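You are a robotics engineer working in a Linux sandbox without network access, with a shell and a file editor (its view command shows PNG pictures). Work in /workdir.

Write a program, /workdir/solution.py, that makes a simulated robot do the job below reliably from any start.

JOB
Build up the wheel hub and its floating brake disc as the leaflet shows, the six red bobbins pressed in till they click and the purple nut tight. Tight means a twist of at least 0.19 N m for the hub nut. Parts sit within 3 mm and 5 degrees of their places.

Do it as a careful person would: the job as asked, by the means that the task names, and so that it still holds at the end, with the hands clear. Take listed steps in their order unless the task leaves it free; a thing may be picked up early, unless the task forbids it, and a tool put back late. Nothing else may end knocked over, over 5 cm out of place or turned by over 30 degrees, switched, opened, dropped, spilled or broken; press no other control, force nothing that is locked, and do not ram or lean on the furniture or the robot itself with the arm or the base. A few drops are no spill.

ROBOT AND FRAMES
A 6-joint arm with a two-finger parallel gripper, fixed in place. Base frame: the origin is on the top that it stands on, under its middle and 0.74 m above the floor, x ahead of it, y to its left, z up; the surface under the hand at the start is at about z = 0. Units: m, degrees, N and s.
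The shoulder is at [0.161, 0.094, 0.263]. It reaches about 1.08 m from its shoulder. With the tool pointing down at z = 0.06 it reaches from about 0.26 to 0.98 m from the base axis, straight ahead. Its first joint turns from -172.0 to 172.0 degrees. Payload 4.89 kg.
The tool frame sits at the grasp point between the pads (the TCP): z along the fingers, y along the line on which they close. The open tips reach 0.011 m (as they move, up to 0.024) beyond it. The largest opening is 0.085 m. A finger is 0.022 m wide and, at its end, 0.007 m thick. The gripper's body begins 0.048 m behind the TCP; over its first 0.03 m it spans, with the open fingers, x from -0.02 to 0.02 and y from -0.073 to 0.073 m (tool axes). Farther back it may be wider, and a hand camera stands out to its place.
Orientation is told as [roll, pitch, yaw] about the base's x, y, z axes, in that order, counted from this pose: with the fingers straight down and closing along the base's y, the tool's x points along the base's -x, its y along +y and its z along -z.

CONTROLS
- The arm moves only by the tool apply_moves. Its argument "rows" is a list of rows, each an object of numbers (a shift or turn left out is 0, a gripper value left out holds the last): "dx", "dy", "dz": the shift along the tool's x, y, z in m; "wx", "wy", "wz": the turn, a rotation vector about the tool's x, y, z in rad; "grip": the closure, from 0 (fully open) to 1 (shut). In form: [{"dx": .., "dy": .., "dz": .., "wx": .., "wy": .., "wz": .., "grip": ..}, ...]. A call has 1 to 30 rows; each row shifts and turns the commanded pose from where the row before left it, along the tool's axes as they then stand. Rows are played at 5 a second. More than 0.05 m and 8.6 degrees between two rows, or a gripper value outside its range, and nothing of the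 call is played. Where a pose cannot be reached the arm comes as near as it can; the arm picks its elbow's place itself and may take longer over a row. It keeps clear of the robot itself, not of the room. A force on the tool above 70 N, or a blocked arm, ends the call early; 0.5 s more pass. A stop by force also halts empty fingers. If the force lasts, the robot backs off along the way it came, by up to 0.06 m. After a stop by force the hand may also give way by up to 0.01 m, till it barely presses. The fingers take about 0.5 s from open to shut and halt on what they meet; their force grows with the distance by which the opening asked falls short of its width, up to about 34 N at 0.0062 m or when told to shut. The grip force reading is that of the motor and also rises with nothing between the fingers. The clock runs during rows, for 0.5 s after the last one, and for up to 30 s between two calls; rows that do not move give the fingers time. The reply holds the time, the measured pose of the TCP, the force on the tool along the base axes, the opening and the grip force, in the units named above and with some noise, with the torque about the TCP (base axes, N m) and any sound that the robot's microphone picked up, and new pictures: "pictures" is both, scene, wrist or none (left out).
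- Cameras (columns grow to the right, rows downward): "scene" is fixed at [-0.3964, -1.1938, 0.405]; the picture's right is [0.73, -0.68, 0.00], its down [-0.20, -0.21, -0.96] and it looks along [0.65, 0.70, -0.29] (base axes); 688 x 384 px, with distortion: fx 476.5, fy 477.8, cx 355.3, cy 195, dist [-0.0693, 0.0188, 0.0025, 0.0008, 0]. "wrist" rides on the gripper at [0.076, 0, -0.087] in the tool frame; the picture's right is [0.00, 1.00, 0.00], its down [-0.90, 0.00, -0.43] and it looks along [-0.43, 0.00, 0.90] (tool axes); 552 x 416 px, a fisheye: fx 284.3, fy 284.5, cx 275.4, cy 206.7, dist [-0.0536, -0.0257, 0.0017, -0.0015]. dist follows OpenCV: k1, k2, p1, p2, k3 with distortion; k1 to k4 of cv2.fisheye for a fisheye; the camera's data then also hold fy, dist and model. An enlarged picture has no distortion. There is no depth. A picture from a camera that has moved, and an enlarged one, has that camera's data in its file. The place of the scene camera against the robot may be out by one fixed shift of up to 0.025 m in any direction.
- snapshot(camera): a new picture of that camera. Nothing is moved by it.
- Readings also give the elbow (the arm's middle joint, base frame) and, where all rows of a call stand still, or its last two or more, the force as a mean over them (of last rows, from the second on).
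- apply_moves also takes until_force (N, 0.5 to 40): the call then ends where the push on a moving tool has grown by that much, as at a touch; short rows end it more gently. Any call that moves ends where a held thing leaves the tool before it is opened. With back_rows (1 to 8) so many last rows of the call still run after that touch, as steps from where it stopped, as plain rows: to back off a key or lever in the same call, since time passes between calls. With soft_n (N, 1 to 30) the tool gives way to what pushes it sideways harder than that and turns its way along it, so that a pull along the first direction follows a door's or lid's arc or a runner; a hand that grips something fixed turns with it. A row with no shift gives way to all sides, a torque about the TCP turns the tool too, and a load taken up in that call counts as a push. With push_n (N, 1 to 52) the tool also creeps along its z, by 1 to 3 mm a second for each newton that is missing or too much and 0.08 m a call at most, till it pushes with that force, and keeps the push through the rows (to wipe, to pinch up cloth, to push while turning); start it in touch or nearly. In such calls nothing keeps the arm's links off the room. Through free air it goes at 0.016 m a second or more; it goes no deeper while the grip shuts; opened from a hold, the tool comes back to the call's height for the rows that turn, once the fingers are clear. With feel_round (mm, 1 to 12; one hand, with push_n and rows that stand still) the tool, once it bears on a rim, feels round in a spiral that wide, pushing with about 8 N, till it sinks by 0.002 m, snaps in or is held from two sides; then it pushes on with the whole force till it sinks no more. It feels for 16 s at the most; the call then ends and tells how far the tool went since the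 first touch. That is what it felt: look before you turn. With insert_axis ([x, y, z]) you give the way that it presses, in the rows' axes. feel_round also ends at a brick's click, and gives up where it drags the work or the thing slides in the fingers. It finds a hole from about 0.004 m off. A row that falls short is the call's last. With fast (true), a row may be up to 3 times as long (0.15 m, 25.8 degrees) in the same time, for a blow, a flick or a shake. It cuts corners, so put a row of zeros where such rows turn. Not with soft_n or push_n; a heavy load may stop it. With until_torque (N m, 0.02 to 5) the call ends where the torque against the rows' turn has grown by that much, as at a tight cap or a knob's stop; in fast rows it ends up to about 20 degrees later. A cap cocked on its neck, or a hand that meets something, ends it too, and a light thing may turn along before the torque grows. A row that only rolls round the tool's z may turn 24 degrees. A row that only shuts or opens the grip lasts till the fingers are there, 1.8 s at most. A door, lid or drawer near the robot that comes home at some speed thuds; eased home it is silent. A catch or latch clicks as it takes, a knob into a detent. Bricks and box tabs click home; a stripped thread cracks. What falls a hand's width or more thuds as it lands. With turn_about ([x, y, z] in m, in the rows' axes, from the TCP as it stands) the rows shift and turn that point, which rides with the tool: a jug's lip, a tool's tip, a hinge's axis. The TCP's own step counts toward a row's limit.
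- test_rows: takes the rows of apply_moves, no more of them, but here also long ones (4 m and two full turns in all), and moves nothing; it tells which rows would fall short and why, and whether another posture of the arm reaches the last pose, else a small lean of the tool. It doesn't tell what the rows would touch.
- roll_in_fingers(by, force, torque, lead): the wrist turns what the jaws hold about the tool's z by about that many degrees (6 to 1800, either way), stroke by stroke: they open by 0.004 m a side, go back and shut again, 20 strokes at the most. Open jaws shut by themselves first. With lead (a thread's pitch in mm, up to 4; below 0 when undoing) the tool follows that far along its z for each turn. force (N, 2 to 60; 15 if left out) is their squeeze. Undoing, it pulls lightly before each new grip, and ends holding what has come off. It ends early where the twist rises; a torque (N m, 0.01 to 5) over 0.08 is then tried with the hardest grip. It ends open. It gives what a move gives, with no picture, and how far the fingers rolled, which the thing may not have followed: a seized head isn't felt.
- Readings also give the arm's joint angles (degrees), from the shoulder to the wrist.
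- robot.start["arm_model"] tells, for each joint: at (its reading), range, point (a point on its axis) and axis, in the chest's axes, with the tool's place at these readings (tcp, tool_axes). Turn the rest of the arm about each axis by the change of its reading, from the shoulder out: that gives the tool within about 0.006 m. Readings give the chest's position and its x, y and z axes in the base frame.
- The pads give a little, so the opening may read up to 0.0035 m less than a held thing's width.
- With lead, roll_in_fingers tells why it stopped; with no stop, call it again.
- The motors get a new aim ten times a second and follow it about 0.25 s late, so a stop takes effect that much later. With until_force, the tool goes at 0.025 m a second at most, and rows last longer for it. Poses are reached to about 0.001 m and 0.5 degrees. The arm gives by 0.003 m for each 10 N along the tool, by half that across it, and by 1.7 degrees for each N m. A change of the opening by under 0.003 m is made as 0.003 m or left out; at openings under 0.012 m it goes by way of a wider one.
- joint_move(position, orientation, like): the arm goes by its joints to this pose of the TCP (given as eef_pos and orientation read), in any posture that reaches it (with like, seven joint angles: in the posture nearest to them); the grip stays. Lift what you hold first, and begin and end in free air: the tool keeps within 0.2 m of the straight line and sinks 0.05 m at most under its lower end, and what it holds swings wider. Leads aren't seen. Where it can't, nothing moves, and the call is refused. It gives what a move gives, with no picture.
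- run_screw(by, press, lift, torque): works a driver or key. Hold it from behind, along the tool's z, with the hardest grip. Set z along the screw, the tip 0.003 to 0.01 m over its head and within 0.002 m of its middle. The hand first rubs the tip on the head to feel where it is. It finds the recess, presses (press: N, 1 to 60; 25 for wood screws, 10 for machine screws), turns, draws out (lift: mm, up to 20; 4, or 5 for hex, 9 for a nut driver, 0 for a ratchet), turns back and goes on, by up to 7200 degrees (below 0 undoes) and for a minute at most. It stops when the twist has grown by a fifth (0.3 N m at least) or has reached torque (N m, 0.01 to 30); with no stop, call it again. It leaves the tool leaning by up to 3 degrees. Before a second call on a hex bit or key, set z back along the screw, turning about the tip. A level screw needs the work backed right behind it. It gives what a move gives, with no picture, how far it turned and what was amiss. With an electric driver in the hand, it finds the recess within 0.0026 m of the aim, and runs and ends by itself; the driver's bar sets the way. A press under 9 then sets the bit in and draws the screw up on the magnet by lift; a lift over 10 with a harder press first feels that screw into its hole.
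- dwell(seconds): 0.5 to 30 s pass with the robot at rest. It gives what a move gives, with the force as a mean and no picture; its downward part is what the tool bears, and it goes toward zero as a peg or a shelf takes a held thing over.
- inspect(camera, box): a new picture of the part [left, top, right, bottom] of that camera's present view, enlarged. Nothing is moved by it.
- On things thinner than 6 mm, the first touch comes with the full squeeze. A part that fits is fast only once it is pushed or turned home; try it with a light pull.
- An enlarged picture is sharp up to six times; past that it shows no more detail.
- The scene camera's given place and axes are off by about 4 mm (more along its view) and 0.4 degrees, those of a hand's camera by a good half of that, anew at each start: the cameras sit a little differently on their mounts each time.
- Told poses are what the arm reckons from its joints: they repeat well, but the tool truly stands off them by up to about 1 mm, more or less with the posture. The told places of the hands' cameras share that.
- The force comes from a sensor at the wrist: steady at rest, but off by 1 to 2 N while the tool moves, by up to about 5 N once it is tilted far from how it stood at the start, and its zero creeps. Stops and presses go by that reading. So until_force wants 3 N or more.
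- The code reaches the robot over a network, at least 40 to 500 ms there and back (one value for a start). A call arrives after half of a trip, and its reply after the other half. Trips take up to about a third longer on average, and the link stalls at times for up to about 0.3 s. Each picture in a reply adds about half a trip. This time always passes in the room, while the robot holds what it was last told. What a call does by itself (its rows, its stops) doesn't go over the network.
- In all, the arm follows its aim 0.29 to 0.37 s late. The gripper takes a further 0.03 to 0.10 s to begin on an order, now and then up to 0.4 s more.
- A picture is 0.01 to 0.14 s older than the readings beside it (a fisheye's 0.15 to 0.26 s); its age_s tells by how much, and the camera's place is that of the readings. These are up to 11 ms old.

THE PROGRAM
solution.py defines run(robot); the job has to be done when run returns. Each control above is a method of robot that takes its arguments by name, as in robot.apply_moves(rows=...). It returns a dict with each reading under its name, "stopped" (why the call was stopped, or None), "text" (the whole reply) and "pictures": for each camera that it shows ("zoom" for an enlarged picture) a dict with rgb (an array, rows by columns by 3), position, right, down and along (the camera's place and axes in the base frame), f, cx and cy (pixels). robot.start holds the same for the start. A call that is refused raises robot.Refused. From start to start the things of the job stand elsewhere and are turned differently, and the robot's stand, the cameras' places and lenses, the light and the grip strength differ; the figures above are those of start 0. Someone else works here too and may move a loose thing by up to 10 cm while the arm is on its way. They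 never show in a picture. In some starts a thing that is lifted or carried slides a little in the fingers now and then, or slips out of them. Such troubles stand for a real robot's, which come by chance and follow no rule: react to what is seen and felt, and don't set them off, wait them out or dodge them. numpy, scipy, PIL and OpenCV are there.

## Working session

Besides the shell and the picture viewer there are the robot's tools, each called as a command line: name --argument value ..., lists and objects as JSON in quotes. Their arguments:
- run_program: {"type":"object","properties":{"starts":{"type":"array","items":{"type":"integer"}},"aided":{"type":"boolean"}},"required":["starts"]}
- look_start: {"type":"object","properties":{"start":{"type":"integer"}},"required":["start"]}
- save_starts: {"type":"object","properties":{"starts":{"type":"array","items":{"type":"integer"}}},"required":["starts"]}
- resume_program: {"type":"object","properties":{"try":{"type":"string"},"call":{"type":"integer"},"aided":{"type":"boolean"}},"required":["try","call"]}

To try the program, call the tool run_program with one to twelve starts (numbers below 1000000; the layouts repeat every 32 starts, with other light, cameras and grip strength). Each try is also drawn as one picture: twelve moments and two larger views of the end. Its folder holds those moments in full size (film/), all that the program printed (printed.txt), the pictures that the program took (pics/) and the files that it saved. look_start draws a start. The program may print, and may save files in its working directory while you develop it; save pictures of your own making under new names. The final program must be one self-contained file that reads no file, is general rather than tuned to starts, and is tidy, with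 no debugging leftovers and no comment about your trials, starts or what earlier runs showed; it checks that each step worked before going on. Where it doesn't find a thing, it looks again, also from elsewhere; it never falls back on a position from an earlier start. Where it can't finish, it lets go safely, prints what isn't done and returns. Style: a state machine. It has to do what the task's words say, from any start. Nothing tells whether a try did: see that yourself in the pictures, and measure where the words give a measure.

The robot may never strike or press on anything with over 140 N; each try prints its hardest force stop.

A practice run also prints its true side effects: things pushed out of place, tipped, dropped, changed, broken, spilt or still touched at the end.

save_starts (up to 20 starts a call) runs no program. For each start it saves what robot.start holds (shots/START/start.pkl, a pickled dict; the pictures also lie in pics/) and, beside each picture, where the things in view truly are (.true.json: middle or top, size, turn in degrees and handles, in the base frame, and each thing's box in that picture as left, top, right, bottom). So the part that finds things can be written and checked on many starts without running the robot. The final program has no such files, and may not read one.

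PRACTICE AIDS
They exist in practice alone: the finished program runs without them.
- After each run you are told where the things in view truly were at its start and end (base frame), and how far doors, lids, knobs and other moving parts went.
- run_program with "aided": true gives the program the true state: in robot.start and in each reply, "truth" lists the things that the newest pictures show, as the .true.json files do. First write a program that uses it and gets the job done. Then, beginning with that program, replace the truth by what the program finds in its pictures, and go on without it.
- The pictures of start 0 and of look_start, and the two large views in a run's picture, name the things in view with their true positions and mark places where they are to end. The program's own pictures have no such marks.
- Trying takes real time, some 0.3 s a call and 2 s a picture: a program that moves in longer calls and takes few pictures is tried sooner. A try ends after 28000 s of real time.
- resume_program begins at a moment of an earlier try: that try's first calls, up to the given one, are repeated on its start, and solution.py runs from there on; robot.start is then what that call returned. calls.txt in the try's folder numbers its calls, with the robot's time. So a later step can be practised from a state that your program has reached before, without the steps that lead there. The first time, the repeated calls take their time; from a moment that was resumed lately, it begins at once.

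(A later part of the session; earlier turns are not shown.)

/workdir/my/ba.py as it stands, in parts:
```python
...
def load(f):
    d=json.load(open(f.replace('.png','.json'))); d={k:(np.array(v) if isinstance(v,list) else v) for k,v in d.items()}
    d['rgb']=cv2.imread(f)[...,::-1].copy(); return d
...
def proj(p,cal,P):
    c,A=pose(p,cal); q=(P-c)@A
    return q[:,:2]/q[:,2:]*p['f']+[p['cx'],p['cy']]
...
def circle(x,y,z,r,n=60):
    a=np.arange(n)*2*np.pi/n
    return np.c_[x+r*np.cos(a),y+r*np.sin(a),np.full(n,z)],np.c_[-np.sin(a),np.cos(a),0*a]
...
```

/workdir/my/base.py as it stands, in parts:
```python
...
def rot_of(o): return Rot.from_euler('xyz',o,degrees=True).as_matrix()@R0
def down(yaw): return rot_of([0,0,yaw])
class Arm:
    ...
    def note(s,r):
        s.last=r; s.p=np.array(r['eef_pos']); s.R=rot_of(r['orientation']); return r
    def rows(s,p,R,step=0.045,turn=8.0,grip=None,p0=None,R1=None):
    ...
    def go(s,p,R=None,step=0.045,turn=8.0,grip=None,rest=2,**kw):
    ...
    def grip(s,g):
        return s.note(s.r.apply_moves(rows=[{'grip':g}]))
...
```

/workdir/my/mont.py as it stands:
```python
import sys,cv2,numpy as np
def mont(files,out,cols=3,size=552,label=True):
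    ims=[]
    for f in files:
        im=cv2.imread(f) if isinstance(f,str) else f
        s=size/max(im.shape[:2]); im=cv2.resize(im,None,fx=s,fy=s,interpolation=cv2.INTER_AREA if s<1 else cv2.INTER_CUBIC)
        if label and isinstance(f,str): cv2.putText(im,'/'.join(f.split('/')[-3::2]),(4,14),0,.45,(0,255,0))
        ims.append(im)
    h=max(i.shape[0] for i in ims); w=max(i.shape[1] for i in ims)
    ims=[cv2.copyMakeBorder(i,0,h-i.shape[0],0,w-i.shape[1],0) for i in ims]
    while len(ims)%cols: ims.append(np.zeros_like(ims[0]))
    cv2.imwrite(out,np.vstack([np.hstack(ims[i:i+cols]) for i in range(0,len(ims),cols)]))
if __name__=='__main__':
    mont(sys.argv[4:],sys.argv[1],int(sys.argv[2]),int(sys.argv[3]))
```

View /workdir/my/a.png

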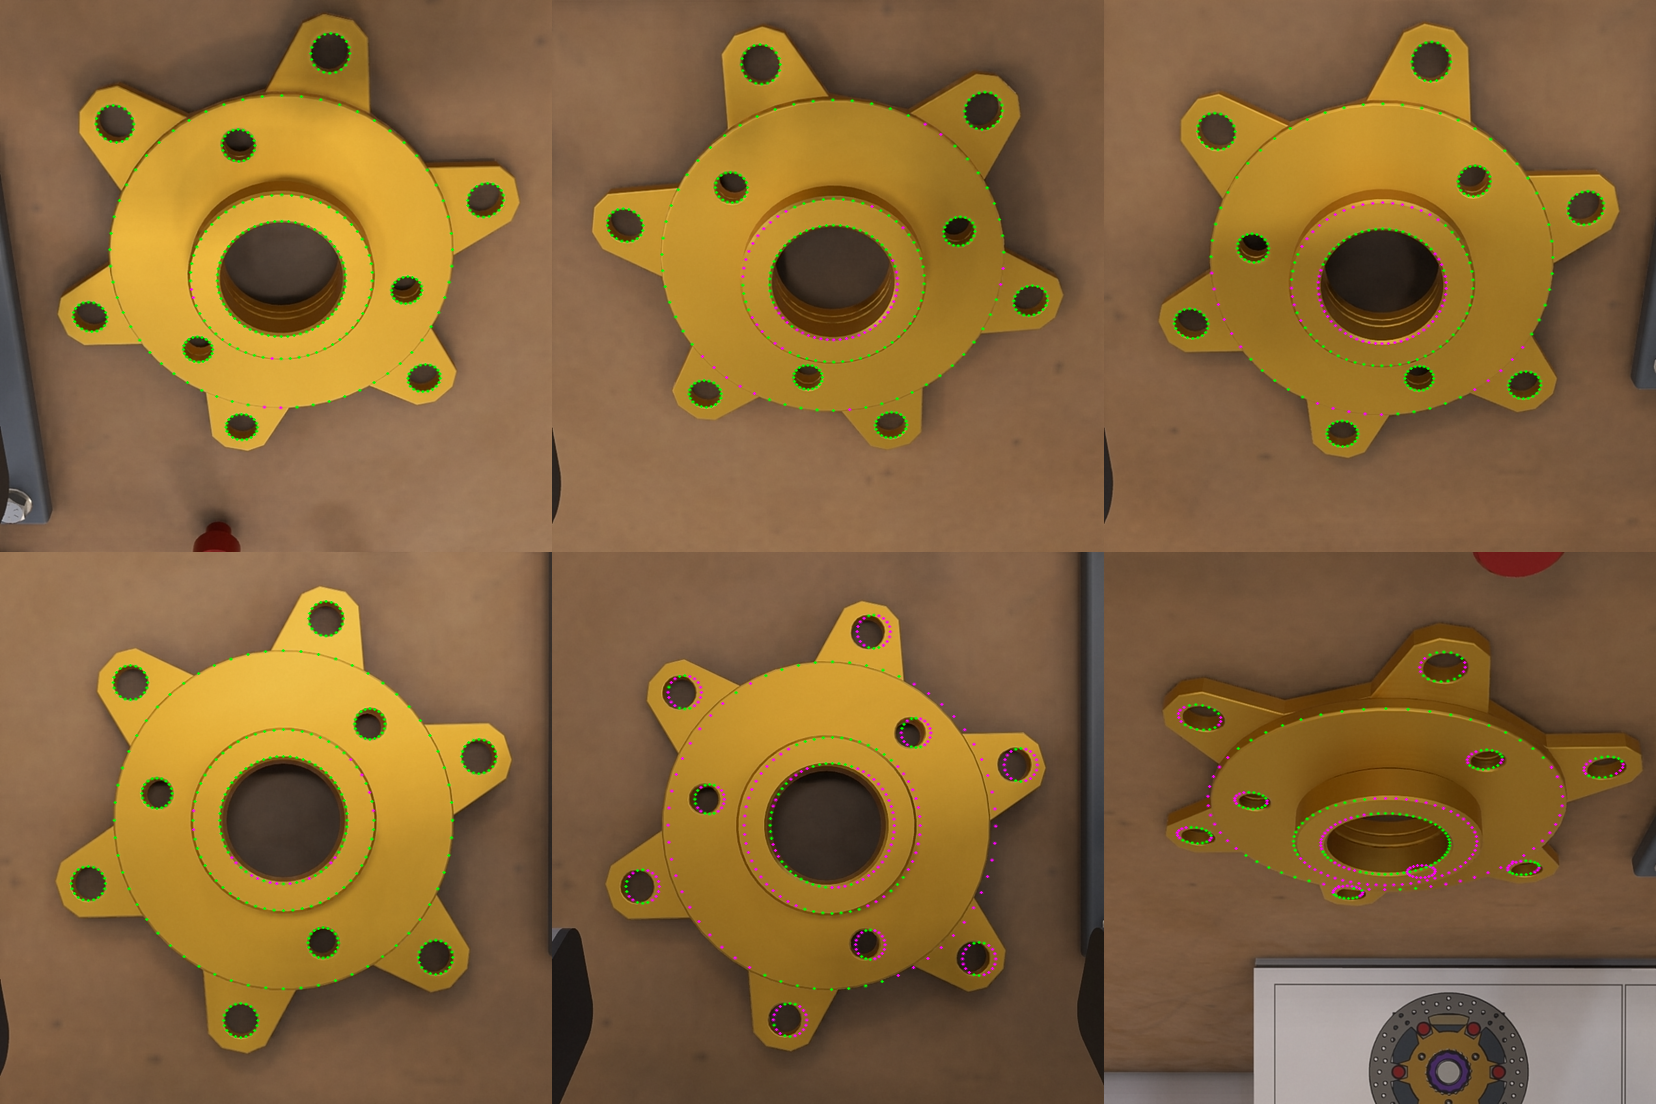

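View /workdir/my/c.png

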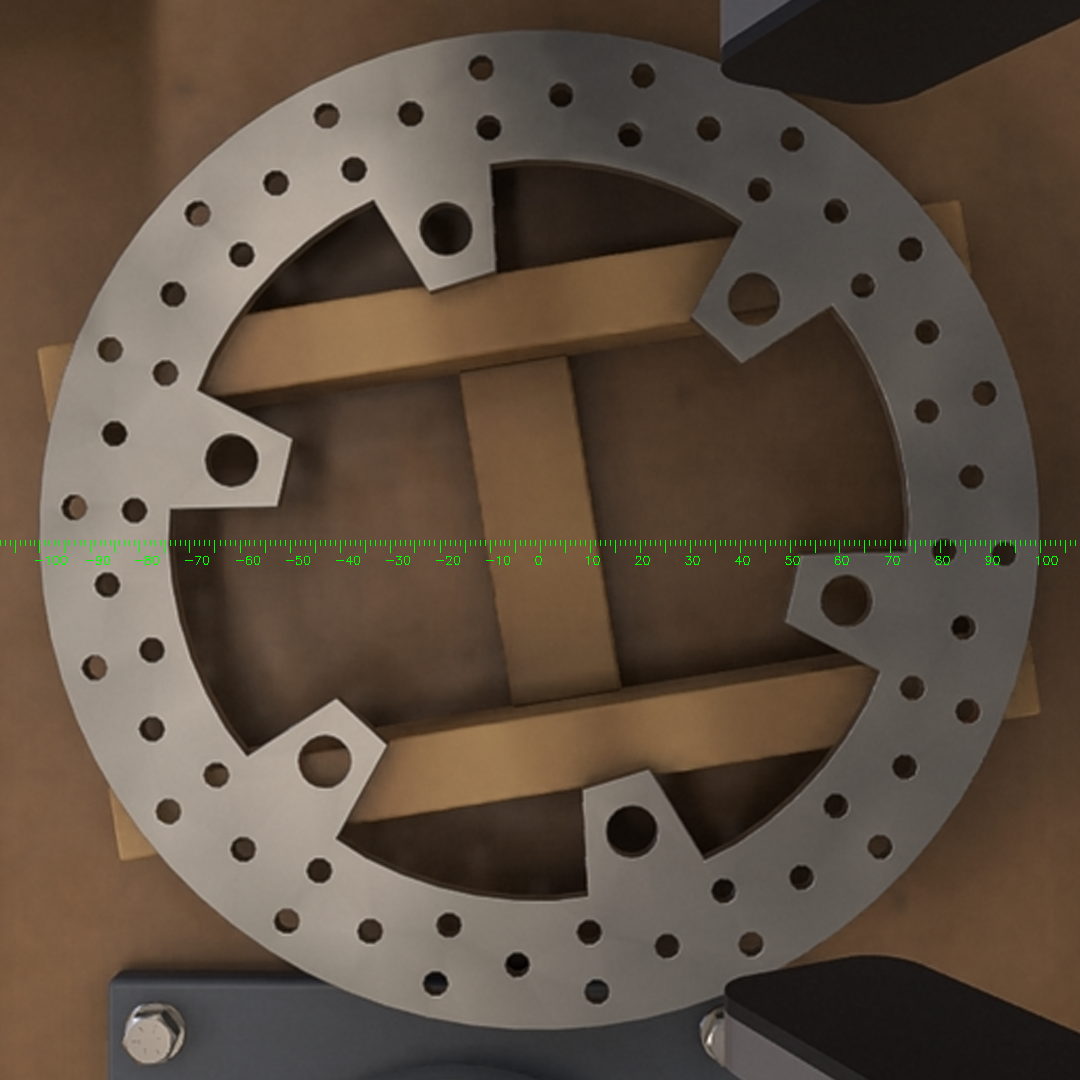

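View /workdir/my/d.png

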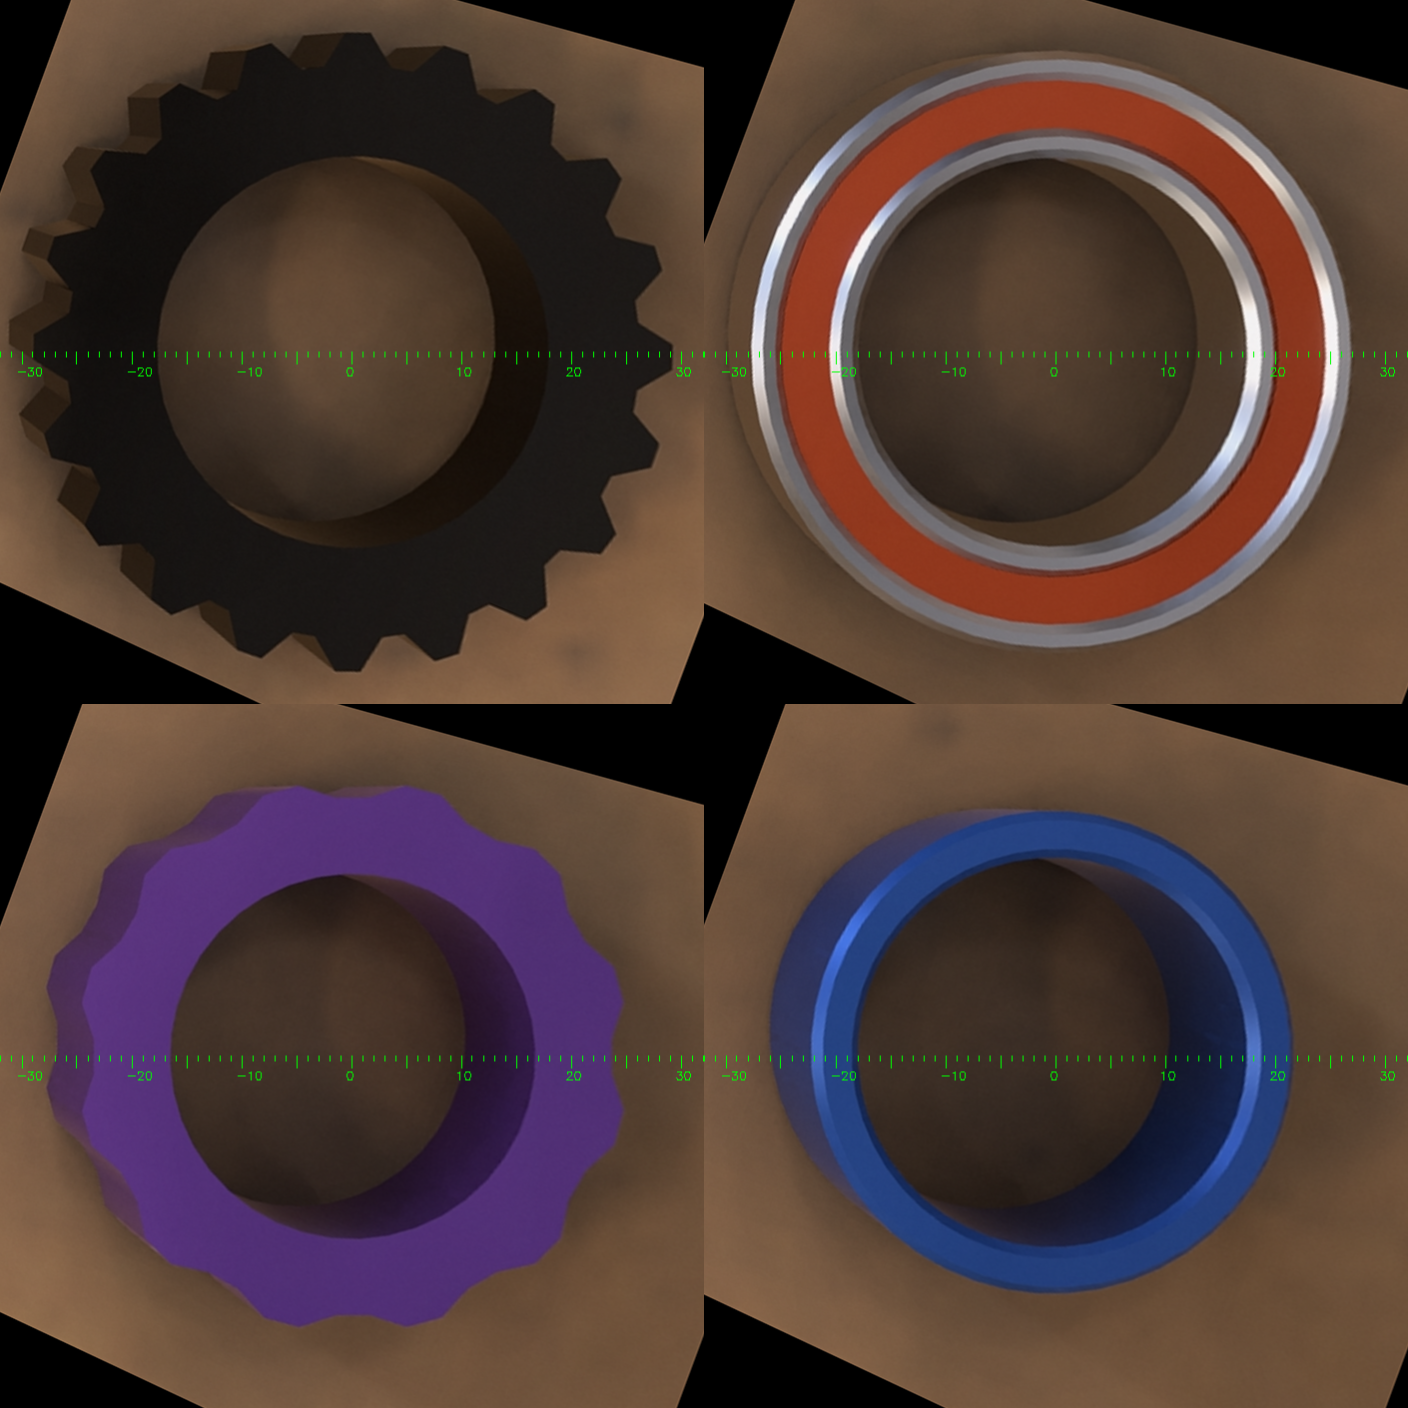

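```bash
cd /workdir; cat my/base.py > solution.py; cat >> solution.py <<'E'
def run(robot):
    a=Arm(robot); out=[]
    sc=robot.start['pictures']['scene']
    P=np.array([0.0,-0.72,0.26])
    v=P-sc['position']; az=np.degrees(np.arctan2(v[1],v[0]))
    def shot(tag,h,dz):
        q=a.p+[0,0,dz]-sc['position']; u=sc['cx']+sc['f']*(q@sc['right'])/(q@sc['along']); w=sc['cy']+sc['f']*(q@sc['down'])/(q@sc['along'])
        z=robot.inspect(camera='scene',box=[int(u-h),max(0,int(w-h)),int(u+h),int(w+h)])
        out.append((tag,z['pictures']['zoom'],{k:v for k,v in a.last.items() if k!='pictures'}))
    a.go([0.3,-0.46,0.38]); a.go([0.0,-0.72,0.3],down(-60))
    a.go(P,down(az-180),rest=3)
    for g in (0,0.36,0.7,0.8):
        a.grip(g); a.go(P,rest=2); shot('front',60,0.04)
    a.grip(0)
    a.go(P,down(az-90),rest=3); shot('side',70,0.06)
    a.go(P-[0,0,.1],down(az-90),rest=3); shot('side',130,0.14)
    a.go(P-[0,0,.1],down(az-180),rest=3); shot('front',130,0.14)
    pickle.dump(out,open('hand.pkl','wb'))
    a.go([0.35,-0.4,0.25],down(-60))
    res=[]
    rng=np.random.default_rng(0)
    for i in range(500):
        r=rng.uniform(.2,.5); th=np.radians(rng.uniform(-115,-20)); z=rng.choice([.03,.06,.12,.2])
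        p=np.array([.06+r*np.cos(th),r*np.sin(th),z]); yaw=np.degrees(th)+rng.uniform(-170,150)
        lean=rng.choice([0,0,1])*rng.uniform(0,45); la=rng.uniform(0,2*np.pi)
        R=Rot.from_rotvec(np.radians(lean)*np.array([np.cos(la),np.sin(la),0])).as_matrix()@down(yaw)
        m=np.array([.06+.55*np.cos(th),.55*np.sin(th),.2]); 
        mid=down((yaw-60)/2)
        rows=a.rows((a.p+m)/2,mid,.1,20)+a.rows(m,R,.1,20,p0=(a.p+m)/2,R1=mid)
        k=len(rows); p1=m
        p2=np.array([m[0],m[1],max(z,.06)]); 
        rows+=a.rows(p2,R,.2,p0=p1,R1=R); k=len(rows)
        n=30-k; rows+=a.rows(p,R,np.linalg.norm(p-p2)/n*1.0001,p0=p2,R1=R)
        t=robot.test_rows(rows=rows)['text']
        res.append((p2,p,R,k,len(rows),t))
    pickle.dump(res,open('reach.pkl','wb'))
E
```

```text
(no output)
```

run_program --starts '[0]'

```text
start 0: the program ran to its end; ended at 61 s after 523 calls; force stops 0; side effects: none; picture: runs/008_start0/film.png
truly, at the start (base frame, m): disc carrier middle [0.257, -0.612, 0.01], turned -72.0 degrees; floating brake disc middle [0.248, -0.293, 0.024], turned -73.0 degrees; toothed ring middle [-0.027, -0.582, 0.005], turned 69.0 degrees; wheel bearing middle [0.388, -0.808, 0.005], turned 41.0 degrees; bearing spacer middle [0.188, -0.911, 0.008], turned 169.0 degrees; wheel bearing middle [0.024, -0.714, 0.005], turned -151.0 degrees; disc bobbin middle [0.128, -0.507, 0.01], turned 147.0 degrees; disc bobbin middle [0.146, -0.589, 0.01], turned 12.0 degrees; disc bobbin middle [0.329, -0.478, 0.01], turned 77.0 degrees; disc bobbin middle [0.12, -0.64, 0.01], turned -86.0 degrees; disc bobbin middle [0.031, -0.23, 0.01], turned -100.0 degrees; disc bobbin middle [0.024, -0.412, 0.01], turned -24.0 degrees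; hub nut middle [0.127, -0.805, 0.006], turned -169.0 degrees; leaflet middle [0.489, -0.46, 0.133], turned -90.0 degrees; disc rest middle [0.248, -0.293, 0.011], turned -81.0 degrees
truly, at the end (base frame, m): disc carrier middle [0.257, -0.612, 0.01], turned -72.0 degrees; floating brake disc middle [0.248, -0.293, 0.024], turned -73.0 degrees; toothed ring middle [-0.027, -0.582, 0.005], turned 69.0 degrees; wheel bearing middle [0.388, -0.808, 0.005], turned 41.0 degrees; bearing spacer middle [0.188, -0.911, 0.008], turned 169.0 degrees; wheel bearing middle [0.024, -0.714, 0.005], turned -151.0 degrees; disc bobbin middle [0.128, -0.507, 0.01], turned 147.0 degrees; disc bobbin middle [0.146, -0.589, 0.01], turned 12.0 degrees; disc bobbin middle [0.329, -0.478, 0.01], turned 77.0 degrees; disc bobbin middle [0.12, -0.64, 0.01], turned -86.0 degrees; disc bobbin middle [0.031, -0.23, 0.01], turned -100.0 degrees; disc bobbin middle [0.024, -0.412, 0.01], turned -24.0 degrees; hub nut middle [0.127, -0.805, 0.006], turned -169.0 degrees; leaflet middle [0.489, -0.46, 0.133], turned -90.0 degrees; disc rest middle [0.248, -0.293, 0.011], turned -81.0 degrees; bobbin board middle [0.08, -0.46, 0.009], turned -90.0 degrees
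```

```bash
cd /workdir; cat > my/hand.py <<'E'
import sys; sys.path.insert(0,'my')
from ba import *
from mont import mont
from base import rot_of
d=pickle.load(open('runs/008_start0/hand.pkl','rb'))
ims=[]
for tag,p,r in d:
    R=rot_of(r['orientation']); c=np.array(r['eef_pos']); ax=R[:,1] if tag=='front' else R[:,0]
    w=.11 if len(ims)<5 else .2; s=700/2/w
    u,z=np.meshgrid(np.arange(-w,w,1/s),np.arange(.04-2*w,.04,1/s))
    P=c+u.reshape(-1,1)*ax+z.reshape(-1,1)*R[:,2]
    uv=proj(p,np.zeros(6),P).reshape(*u.shape,2).astype(np.float32)
    im=cv2.remap(p['rgb'][...,::-1].copy(),uv[...,0],uv[...,1],cv2.INTER_CUBIC); im=(255*(im/255)**.6).astype(np.uint8)
    for k in range(-400,400,20):
        x=int((w+k/1000)*s); y=int((k/1000-.04+2*w)*s)
        for yy in range(0,700,6): cv2.circle(im,(x,yy),0,(0,255,0)); cv2.circle(im,(yy,y),0,(0,255,0))
        cv2.putText(im,str(k),(x-8,12),0,.35,(0,0,255)); cv2.putText(im,str(k),(2,y),0,.35,(0,0,255))
    cv2.putText(im,f"{tag} {r['opening']}",(300,690),0,.6,(0,0,255))
    ims.append(im)
mont([ims[i] for i in (0,1,2,4,5,6)],'my/a.png',3,700)
E
python3 my/hand.py
```

```text
(no output)
```

View /workdir/my/a.png

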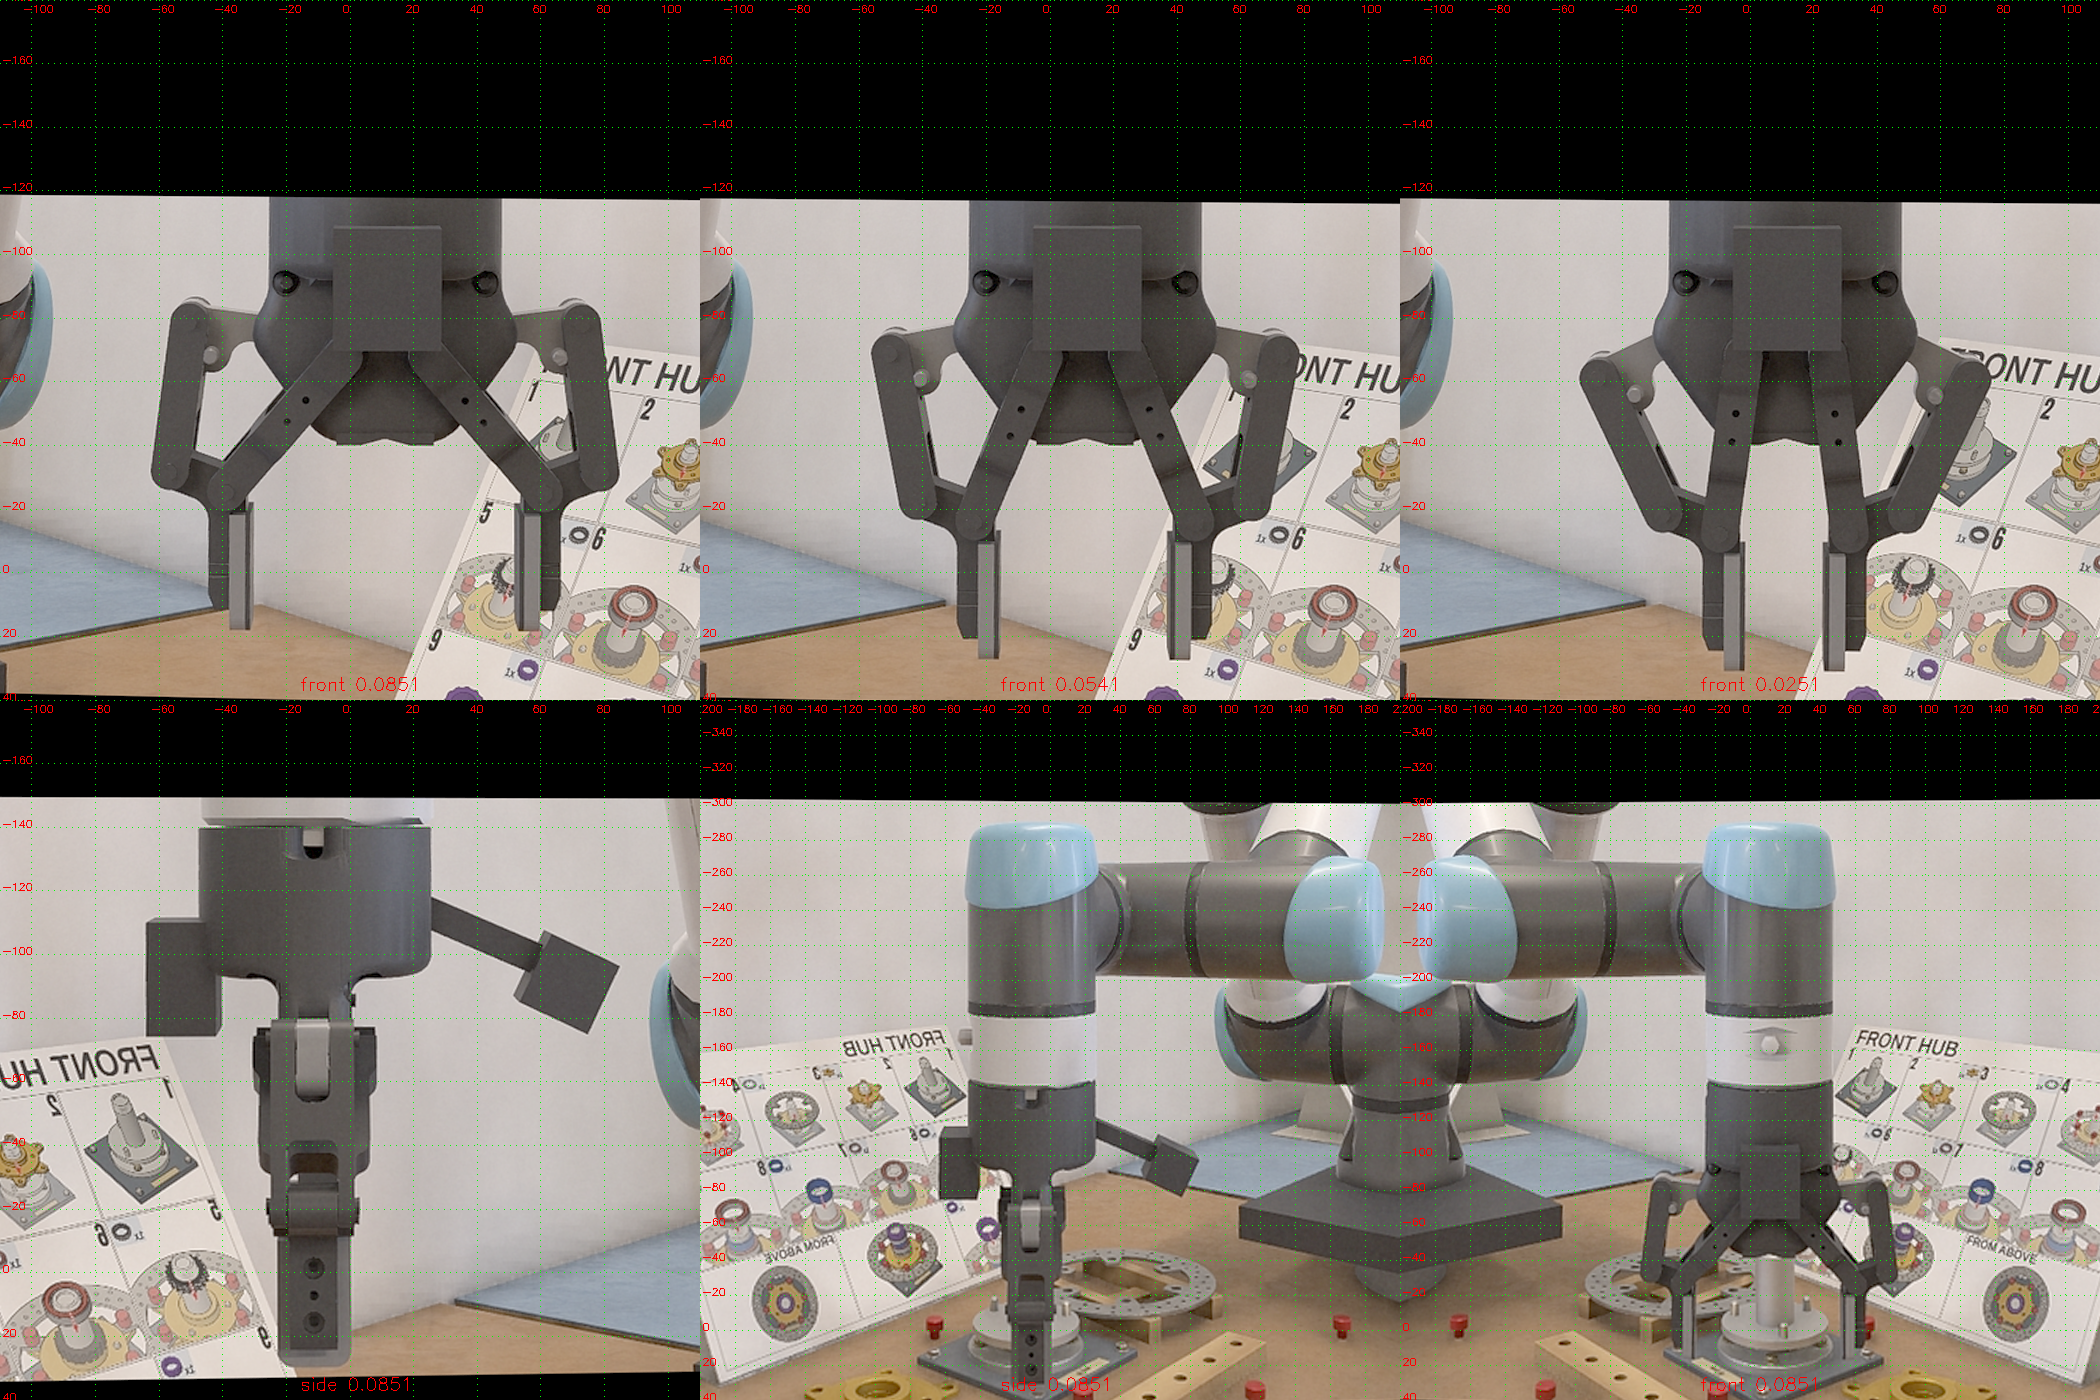

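```bash
cd /workdir; cat > my/reach.py <<'E'
import sys,re,collections; sys.path.insert(0,'my')
from ba import *
m=pickle.load(open('shots/0/start.pkl','rb'))['arm_model']
pt=np.array(m['point'])+[0,0,.2627]; ax=np.array(m['axis']); tcp=np.array(m['tcp'])+[0,0,.2627]
n=ax[1]; print('lateral',[(round(float((p-pt[0])@n),4)) for p in pt],(tcp-pt[0])@n)
def inpl(v): return np.linalg.norm(v-(v@n)*n)
L1=inpl(pt[3]-pt[1]);L2=inpl(pt[4]-pt[3]);D5=inpl(pt[6]-pt[4]);D6=pt[5][2]-tcp[2];D4=(tcp-pt[0])@n
print(L1,L2,D5,D6,D4)
B=pt[0]
def ik(p,R):
    z=R[:,2];W=p-D6*z;d=W-B;r=np.hypot(d[0],d[1])
    if r<D4: return None
    q1=np.arctan2(d[1],d[0])-np.arcsin(D4/r); n=np.array([-np.sin(q1),np.cos(q1),0]);e=np.array([np.cos(q1),np.sin(q1),0])
    a5=np.cross(n,z);a5/=np.linalg.norm(a5);W1=W+D5*a5;x=(W1-B)@e;h=W1[2]-B[2];D=np.hypot(x,h)
    c=(D*D-L1*L1-L2*L2)/(2*L1*L2)
    if abs(c)>1: return None
    q3=np.arccos(c);q2=np.arctan2(x,h)-np.arctan2(L2*np.sin(q3),L1+L2*np.cos(q3))
    q4=q2+q3+np.arctan2(-a5[2],-a5@e);q5=np.arccos(n@z);q6=np.arctan2(-a5@R[:,1],a5@R[:,0])
    E=B+L1*(np.sin(q2)*e+[0,0,np.cos(q2)])
    return np.degrees([q1,q2,q3,q4,q5,q6]),dict(E=E,W=W,W1=W1,n=n,F=W1-D4*n,e=e)
if __name__=='__main__':
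    res=pickle.load(open('runs/008_start0/reach.pkl','rb'))
    cnt=collections.Counter(); out=[]
    for p2,p,R,k,N,t in res:
        g=re.search(r'\(row (\d+): ([^;]*);',t)
        if not g: cnt['ok']+=1; out.append(('ok',p,R)); continue
        row=int(g[1]); cnt[g[2],row>k+1]+=1
        if row>k+1:
            f=(row-k-.5)/(N-k); out.append((g[2],p2+f*(p-p2),R))
    print(cnt); pickle.dump(out,open('my/reach_pts.pkl','wb'))
    np.set_printoptions(precision=3,suppress=True,linewidth=200)
    for why,p,R in sorted([o for o in out if o[0]!='ok'],key=lambda o:(o[0],ik(o[1],o[2])[0][0]))[::2]:
        q,g=ik(p,R); print(why[-22:],p,R[:,2].round(2),q.round(0),'E',g['E'],'F',g['F'],'W1',g['W1'])
E
python3 my/reach.py
```

```text
lateral [0.0, 0.138, 0.138, 0.007, 0.007, 0.134, 0.134] 0.13399095000000003
0.4250300085219707 0.39203971152887634 0.14145826511390605 0.242 0.13399095000000003
Counter({'ok': 297, ("the arm would meet the robot's body", True): 106, ("the arm would meet the robot's body", False): 95, ('joint 6 at its end (1 is at the shoulder)', True): 2})
(1 is at the shoulder) [ 0.146 -0.27   0.2  ] [ 0.  0. -1.] [-101.  -35.  151.  115.   90. -176.] E [0.105 0.242 0.609] F [ 0.04  -0.106  0.442] W1 [ 0.172 -0.131  0.442]
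 meet the robot's body [ 0.14  -0.508  0.2  ] [ 0.57 -0.29 -0.77] [-115.    4.  136.  142.   51. -138.] E [ 0.047 -0.029  0.687] F [-0.059 -0.255  0.384] W1 [ 0.063 -0.311  0.384]
 meet the robot's body [ 0.015 -0.443  0.2  ] [ 0.  0. -1.] [-113.   -3.  132.  129.   90.  150.] E [0.069 0.021 0.687] F [-0.052 -0.26   0.442] W1 [ 0.071 -0.313  0.442]
 meet the robot's body [ 0.021 -0.44   0.2  ] [ 0.  0. -1.] [-113.   -4.  132.  129.   90.   48.] E [0.07  0.025 0.687] F [-0.048 -0.258  0.442] W1 [ 0.076 -0.31   0.442]
 meet the robot's body [ 0.234 -0.2    0.035] [ 0.57  0.29 -0.77] [-112.    8.  163.  139.   65.  -35.] E [ 0.039 -0.053  0.684] F [ 0.016 -0.109  0.296] W1 [ 0.14  -0.159  0.296]
 meet the robot's body [ 0.047 -0.413  0.12 ] [ 0.  0. -1.] [-111.    4.  142.  146.   90.   17.] E [ 0.049 -0.028  0.687] F [-0.029 -0.233  0.362] W1 [ 0.097 -0.281  0.362]
 meet the robot's body [ 0.042 -0.428  0.2  ] [ 0.  0. -1.] [-111.   -6.  134.  128.   90.  -16.] E [0.074 0.039 0.686] F [-0.033 -0.249  0.442] W1 [ 0.092 -0.296  0.442]
 meet the robot's body [ 0.105 -0.492  0.049] [ 0.38  0.1  -0.92] [-110.   24.  127.  138.   71.   -5.] E [-0.001 -0.165  0.65 ] F [-0.065 -0.34   0.304] W1 [ 0.061 -0.386  0.304]
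 meet the robot's body [ 0.03  -0.482  0.036] [ 0.  0. -1.] [-110.   26.  134.  160.   90.   62.] E [-0.002 -0.175  0.645] F [-0.048 -0.304  0.278] W1 [ 0.078 -0.349  0.278]
 meet the robot's body [ 0.056 -0.41   0.044] [ 0.  0. -1.] [-110.   19.  145.  165.   90.   75.] E [ 0.013 -0.133  0.663] F [-0.022 -0.232  0.286] W1 [ 0.104 -0.277  0.286]
 meet the robot's body [-0.048 -0.516  0.2  ] [-0.15  0.4  -0.91] [-109.   18.  102.  101.  106.   59.] E [ 0.016 -0.125  0.667] F [-0.096 -0.443  0.467] W1 [ 0.031 -0.487  0.467]
 meet the robot's body [ 0.062 -0.4    0.12 ] [ 0.  0. -1.] [-109.    2.  144.  146.   90.  137.] E [ 0.054 -0.016  0.687] F [-0.018 -0.222  0.362] W1 [ 0.109 -0.267  0.362]
 meet the robot's body [ 0.114 -0.455  0.2  ] [ 0.23 -0.17 -0.96] [-109.   -5.  138.  138.   74.  105.] E [0.072 0.035 0.686] F [-0.022 -0.236  0.419] W1 [ 0.104 -0.281  0.419]
 meet the robot's body [ 0.065 -0.393  0.046] [ 0.  0. -1.] [-109.   18.  148.  165.   90.   64.] E [ 0.018 -0.122  0.668] F [-0.015 -0.215  0.288] W1 [ 0.112 -0.259  0.288]
 meet the robot's body [ 0.159 -0.489  0.06 ] [ 0.42 -0.3  -0.86] [-109.   29.  144.  183.   61. -172.] E [-0.008 -0.197  0.633] F [-0.023 -0.241  0.244] W1 [ 0.104 -0.284  0.244]
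 meet the robot's body [ 0.034 -0.488  0.053] [ 0.  0. -1.] [-109.   23.  133.  156.   90.   69.] E [ 0.005 -0.159  0.653] F [-0.047 -0.31   0.295] W1 [ 0.08  -0.354  0.295]
 meet the robot's body [ 0.059 -0.416  0.2  ] [ 0.  0. -1.] [-109.   -8.  136.  128.   90. -160.] E [0.078 0.053 0.684] F [-0.022 -0.239  0.442] W1 [ 0.105 -0.282  0.442]
 meet the robot's body [ 0.145 -0.458  0.05 ] [ 0.33 -0.23 -0.91] [-109.   27.  146.  180.   67.   41.] E [-0.001 -0.18   0.643] F [-0.016 -0.225  0.254] W1 [ 0.111 -0.268  0.254]
 meet the robot's body [ 0.063 -0.41   0.12 ] [ 0.  0. -1.] [-109.    4.  142.  146.   90.   -0.] E [ 0.051 -0.025  0.687] F [-0.019 -0.233  0.362] W1 [ 0.108 -0.276  0.362]
 meet the robot's body [ 0.069 -0.398  0.12 ] [ 0.  0. -1.] [-108.    2.  144.  146.   90. -157.] E [ 0.055 -0.014  0.687] F [-0.013 -0.221  0.362] W1 [ 0.114 -0.264  0.362]
 meet the robot's body [ 0.083 -0.372  0.06 ] [ 0.  0. -1.] [-107.   13.  150.  163.   90. -153.] E [ 0.032 -0.089  0.677] F [-0.002 -0.197  0.302] W1 [ 0.126 -0.237  0.302]
 meet the robot's body [ 0.116 -0.277  0.035] [ 0.  0. -1.] [-107.   17.  166.  183.   90.   20.] E [ 0.024 -0.119  0.669] F [ 0.029 -0.102  0.277] W1 [ 0.157 -0.141  0.277]
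 meet the robot's body [ 0.103 -0.322  0.039] [ 0.  0. -1.] [-107.   16.  159.  175.   90.  -93.] E [ 0.026 -0.112  0.671] F [ 0.015 -0.148  0.281] W1 [ 0.144 -0.187  0.281]
 meet the robot's body [ 0.088 -0.375  0.06 ] [ 0.  0. -1.] [-107.   13.  150.  163.   90.  -25.] E [ 0.033 -0.091  0.677] F [ 0.    -0.201  0.302] W1 [ 0.128 -0.239  0.302]
 meet the robot's body [ 0.12  -0.271  0.033] [ 0.  0. -1.] [-106.   19.  166.  185.   90.  -18.] E [ 0.022 -0.13   0.666] F [ 0.032 -0.097  0.275] W1 [ 0.16  -0.135  0.275]
 meet the robot's body [ 0.117 -0.293  0.06 ] [-0. -0. -1.] [-106.    6.  162.  169.   90.  100.] E [ 0.048 -0.043  0.685] F [ 0.026 -0.12   0.301] W1 [ 0.155 -0.156  0.301]
 meet the robot's body [ 0.131 -0.268  0.06 ] [ 0.  0. -1.] [-104.    4.  165.  169.   90.  -19.] E [ 0.053 -0.026  0.687] F [ 0.035 -0.099  0.302] W1 [ 0.165 -0.131  0.302]
 meet the robot's body [ 0.29  -0.326  0.12 ] [ 0.63 -0.26 -0.73] [-103.   18.  167.  193.   48.   -5.] E [ 0.031 -0.128  0.667] F [ 0.038 -0.097  0.276] W1 [ 0.169 -0.127  0.276]
 meet the robot's body [ 0.155 -0.253  0.06 ] [ 0.11  0.61 -0.79] [-100.   11.  140.  113.   89. -157.] E [ 0.047 -0.079  0.68 ] F [ 0.014 -0.268  0.338] W1 [ 0.147 -0.29   0.338]
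 meet the robot's body [ 0.148 -0.294  0.06 ] [ 0.  0. -1.] [-99.   7. 161. 168.  90. -93.] E [ 0.052 -0.049  0.685] F [ 0.038 -0.132  0.302] W1 [ 0.171 -0.154  0.302]
 meet the robot's body [ 0.158 -0.235  0.12 ] [ 0.  0. -1.] [-99. -29. 163. 134.  90.  -2.] E [0.094 0.206 0.633] F [ 0.048 -0.074  0.362] W1 [ 0.18  -0.095  0.362]
 meet the robot's body [ 0.159 -0.26   0.036] [ 0.  0. -1.] [ -98.   17.  166.  183.   90. -170.] E [ 0.043 -0.12   0.67 ] F [ 0.046 -0.101  0.278] W1 [ 0.179 -0.119  0.278]
 meet the robot's body [ 0.163 -0.277  0.06 ] [ 0.  0. -1.] [ -96.    6.  163.  168.   90. -139.] E [ 0.055 -0.041  0.686] F [ 0.046 -0.122  0.302] W1 [ 0.179 -0.137  0.302]
 meet the robot's body [ 0.325 -0.304  0.2  ] [ 0.61 -0.33 -0.72] [-94. -11. 166. 177.  51.  70.] E [0.066 0.079 0.68 ] F [ 0.054 -0.083  0.323] W1 [ 0.187 -0.093  0.323]
 meet the robot's body [ 0.195 -0.253  0.036] [ 0.  0. -1.] [-90.  17. 165. 181.  90.   5.] E [ 0.06  -0.121  0.67 ] F [ 0.06  -0.111  0.278] W1 [ 0.194 -0.111  0.278]
 meet the robot's body [ 0.198 -0.232  0.06 ] [ 0.  0. -1.] [-89.   3. 167. 169.  90. -94.] E [ 0.06  -0.02   0.687] F [ 0.062 -0.093  0.302] W1 [ 0.196 -0.091  0.302]
 meet the robot's body [ 0.231 -0.128  0.2  ] [ 0.12  0.42 -0.9 ] [-88. -39. 146.  82.  82. -91.] E [0.05  0.266 0.594] F [ 0.064 -0.108  0.477] W1 [ 0.198 -0.102  0.477]
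 meet the robot's body [ 0.214 -0.202  0.12 ] [ 0.  0. -1.] [-84. -29. 163. 134.  90. 121.] E [0.04  0.207 0.633] F [ 0.067 -0.074  0.362] W1 [ 0.201 -0.061  0.362]
 meet the robot's body [ 0.228 -0.216  0.06 ] [ 0.  0. -1.] [-81.   3. 166. 169.  90. -60.] E [ 0.064 -0.023  0.687] F [ 0.075 -0.096  0.302] W1 [ 0.207 -0.076  0.302]
 meet the robot's body [ 0.235 -0.184  0.12 ] [ 0.  0. -1.] [-78. -29. 163. 134.  90.  90.] E [0.017 0.204 0.633] F [ 0.075 -0.073  0.362] W1 [ 0.206 -0.046  0.362]
 meet the robot's body [ 0.248 -0.199  0.033] [ 0.  0. -1.] [ -76.   19.  167.  186.   90. -104.] E [ 0.093 -0.132  0.665] F [ 0.084 -0.095  0.275] W1 [ 0.214 -0.062  0.275]
 meet the robot's body [ 0.145 -0.333  0.042] [-0.45 -0.5  -0.74] [ -75.   62.  157.  246.  125. -127.] E [ 0.157 -0.363  0.461] F [ 0.093 -0.124  0.157] W1 [ 0.223 -0.09   0.157]
 meet the robot's body [ 0.278 -0.194  0.06 ] [ 0.11 -0.   -0.99] [ -75.    6.  166.  174.   84. -134.] E [ 0.072 -0.045  0.685] F [ 0.086 -0.093  0.296] W1 [ 0.215 -0.057  0.296]
 meet the robot's body [ 0.28  -0.212  0.036] [ 0.09 -0.06 -0.99] [-74.  24. 166. 194.  86.   3.] E [ 0.108 -0.163  0.652] F [ 0.09  -0.101  0.266] W1 [ 0.218 -0.063  0.266]
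 meet the robot's body [ 0.258 -0.191  0.06 ] [ 0.  0. -1.] [-73.   3. 166. 169.  90. -91.] E [ 0.067 -0.024  0.687] F [ 0.089 -0.095  0.302] W1 [ 0.217 -0.056  0.302]
 meet the robot's body [ 0.212 -0.222  0.034] [-0.27 -0.02 -0.96] [-71.  17. 161. 174. 105.  38.] E [ 0.101 -0.118  0.669] F [ 0.104 -0.127  0.277] W1 [ 0.231 -0.084  0.277]
 meet the robot's body [ 0.271 -0.181  0.06 ] [ 0.  0. -1.] [-69.   4. 165. 169.  90. 116.] E [ 0.07  -0.026  0.687] F [ 0.096 -0.096  0.302] W1 [ 0.222 -0.049  0.302]
 meet the robot's body [ 0.263 -0.154  0.12 ] [ 0.  0. -1.] [-69. -29. 163. 134.  90. -83.] E [-0.014  0.194  0.633] F [ 0.087 -0.07   0.362] W1 [ 0.212 -0.022  0.362]
 meet the robot's body [ 0.289 -0.16   0.033] [ 0.  0. -1.] [-64.  19. 166. 185.  90. -38.] E [ 0.12  -0.121  0.665] F [ 0.106 -0.093  0.275] W1 [ 0.226 -0.033  0.275]
 meet the robot's body [ 0.292 -0.139  0.06 ] [ 0.  0. -1.] [-61.   3. 167. 169.  90. -20.] E [ 0.07  -0.018  0.687] F [ 0.106 -0.081  0.302] W1 [ 0.222 -0.015  0.302]
 meet the robot's body [ 0.298 -0.13   0.06 ] [ 0.  0. -1.] [-58.   3. 166. 169.  90. 126.] E [ 0.071 -0.018  0.687] F [ 0.11  -0.08   0.302] W1 [ 0.224 -0.01   0.302]
 meet the robot's body [ 0.381 -0.122  0.2  ] [ 0.42 -0.15 -0.89] [-56. -34. 164. 151.  74.  89.] E [-0.074  0.2    0.613] F [ 0.095 -0.052  0.364] W1 [0.206 0.023 0.364]
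 meet the robot's body [ 0.312 -0.12   0.032] [ 0.  0. -1.] [-54.  19. 166. 185.  90. 108.] E [ 0.141 -0.113  0.664] F [ 0.12  -0.084  0.274] W1 [ 0.229 -0.005  0.274]
 meet the robot's body [ 0.312 -0.123  0.033] [-0.05 -0.13 -0.99] [-48.  24. 166. 194.  97. -61.] E [ 0.177 -0.13   0.65 ] F [ 0.13  -0.078  0.264] W1 [0.23  0.012 0.264]
```

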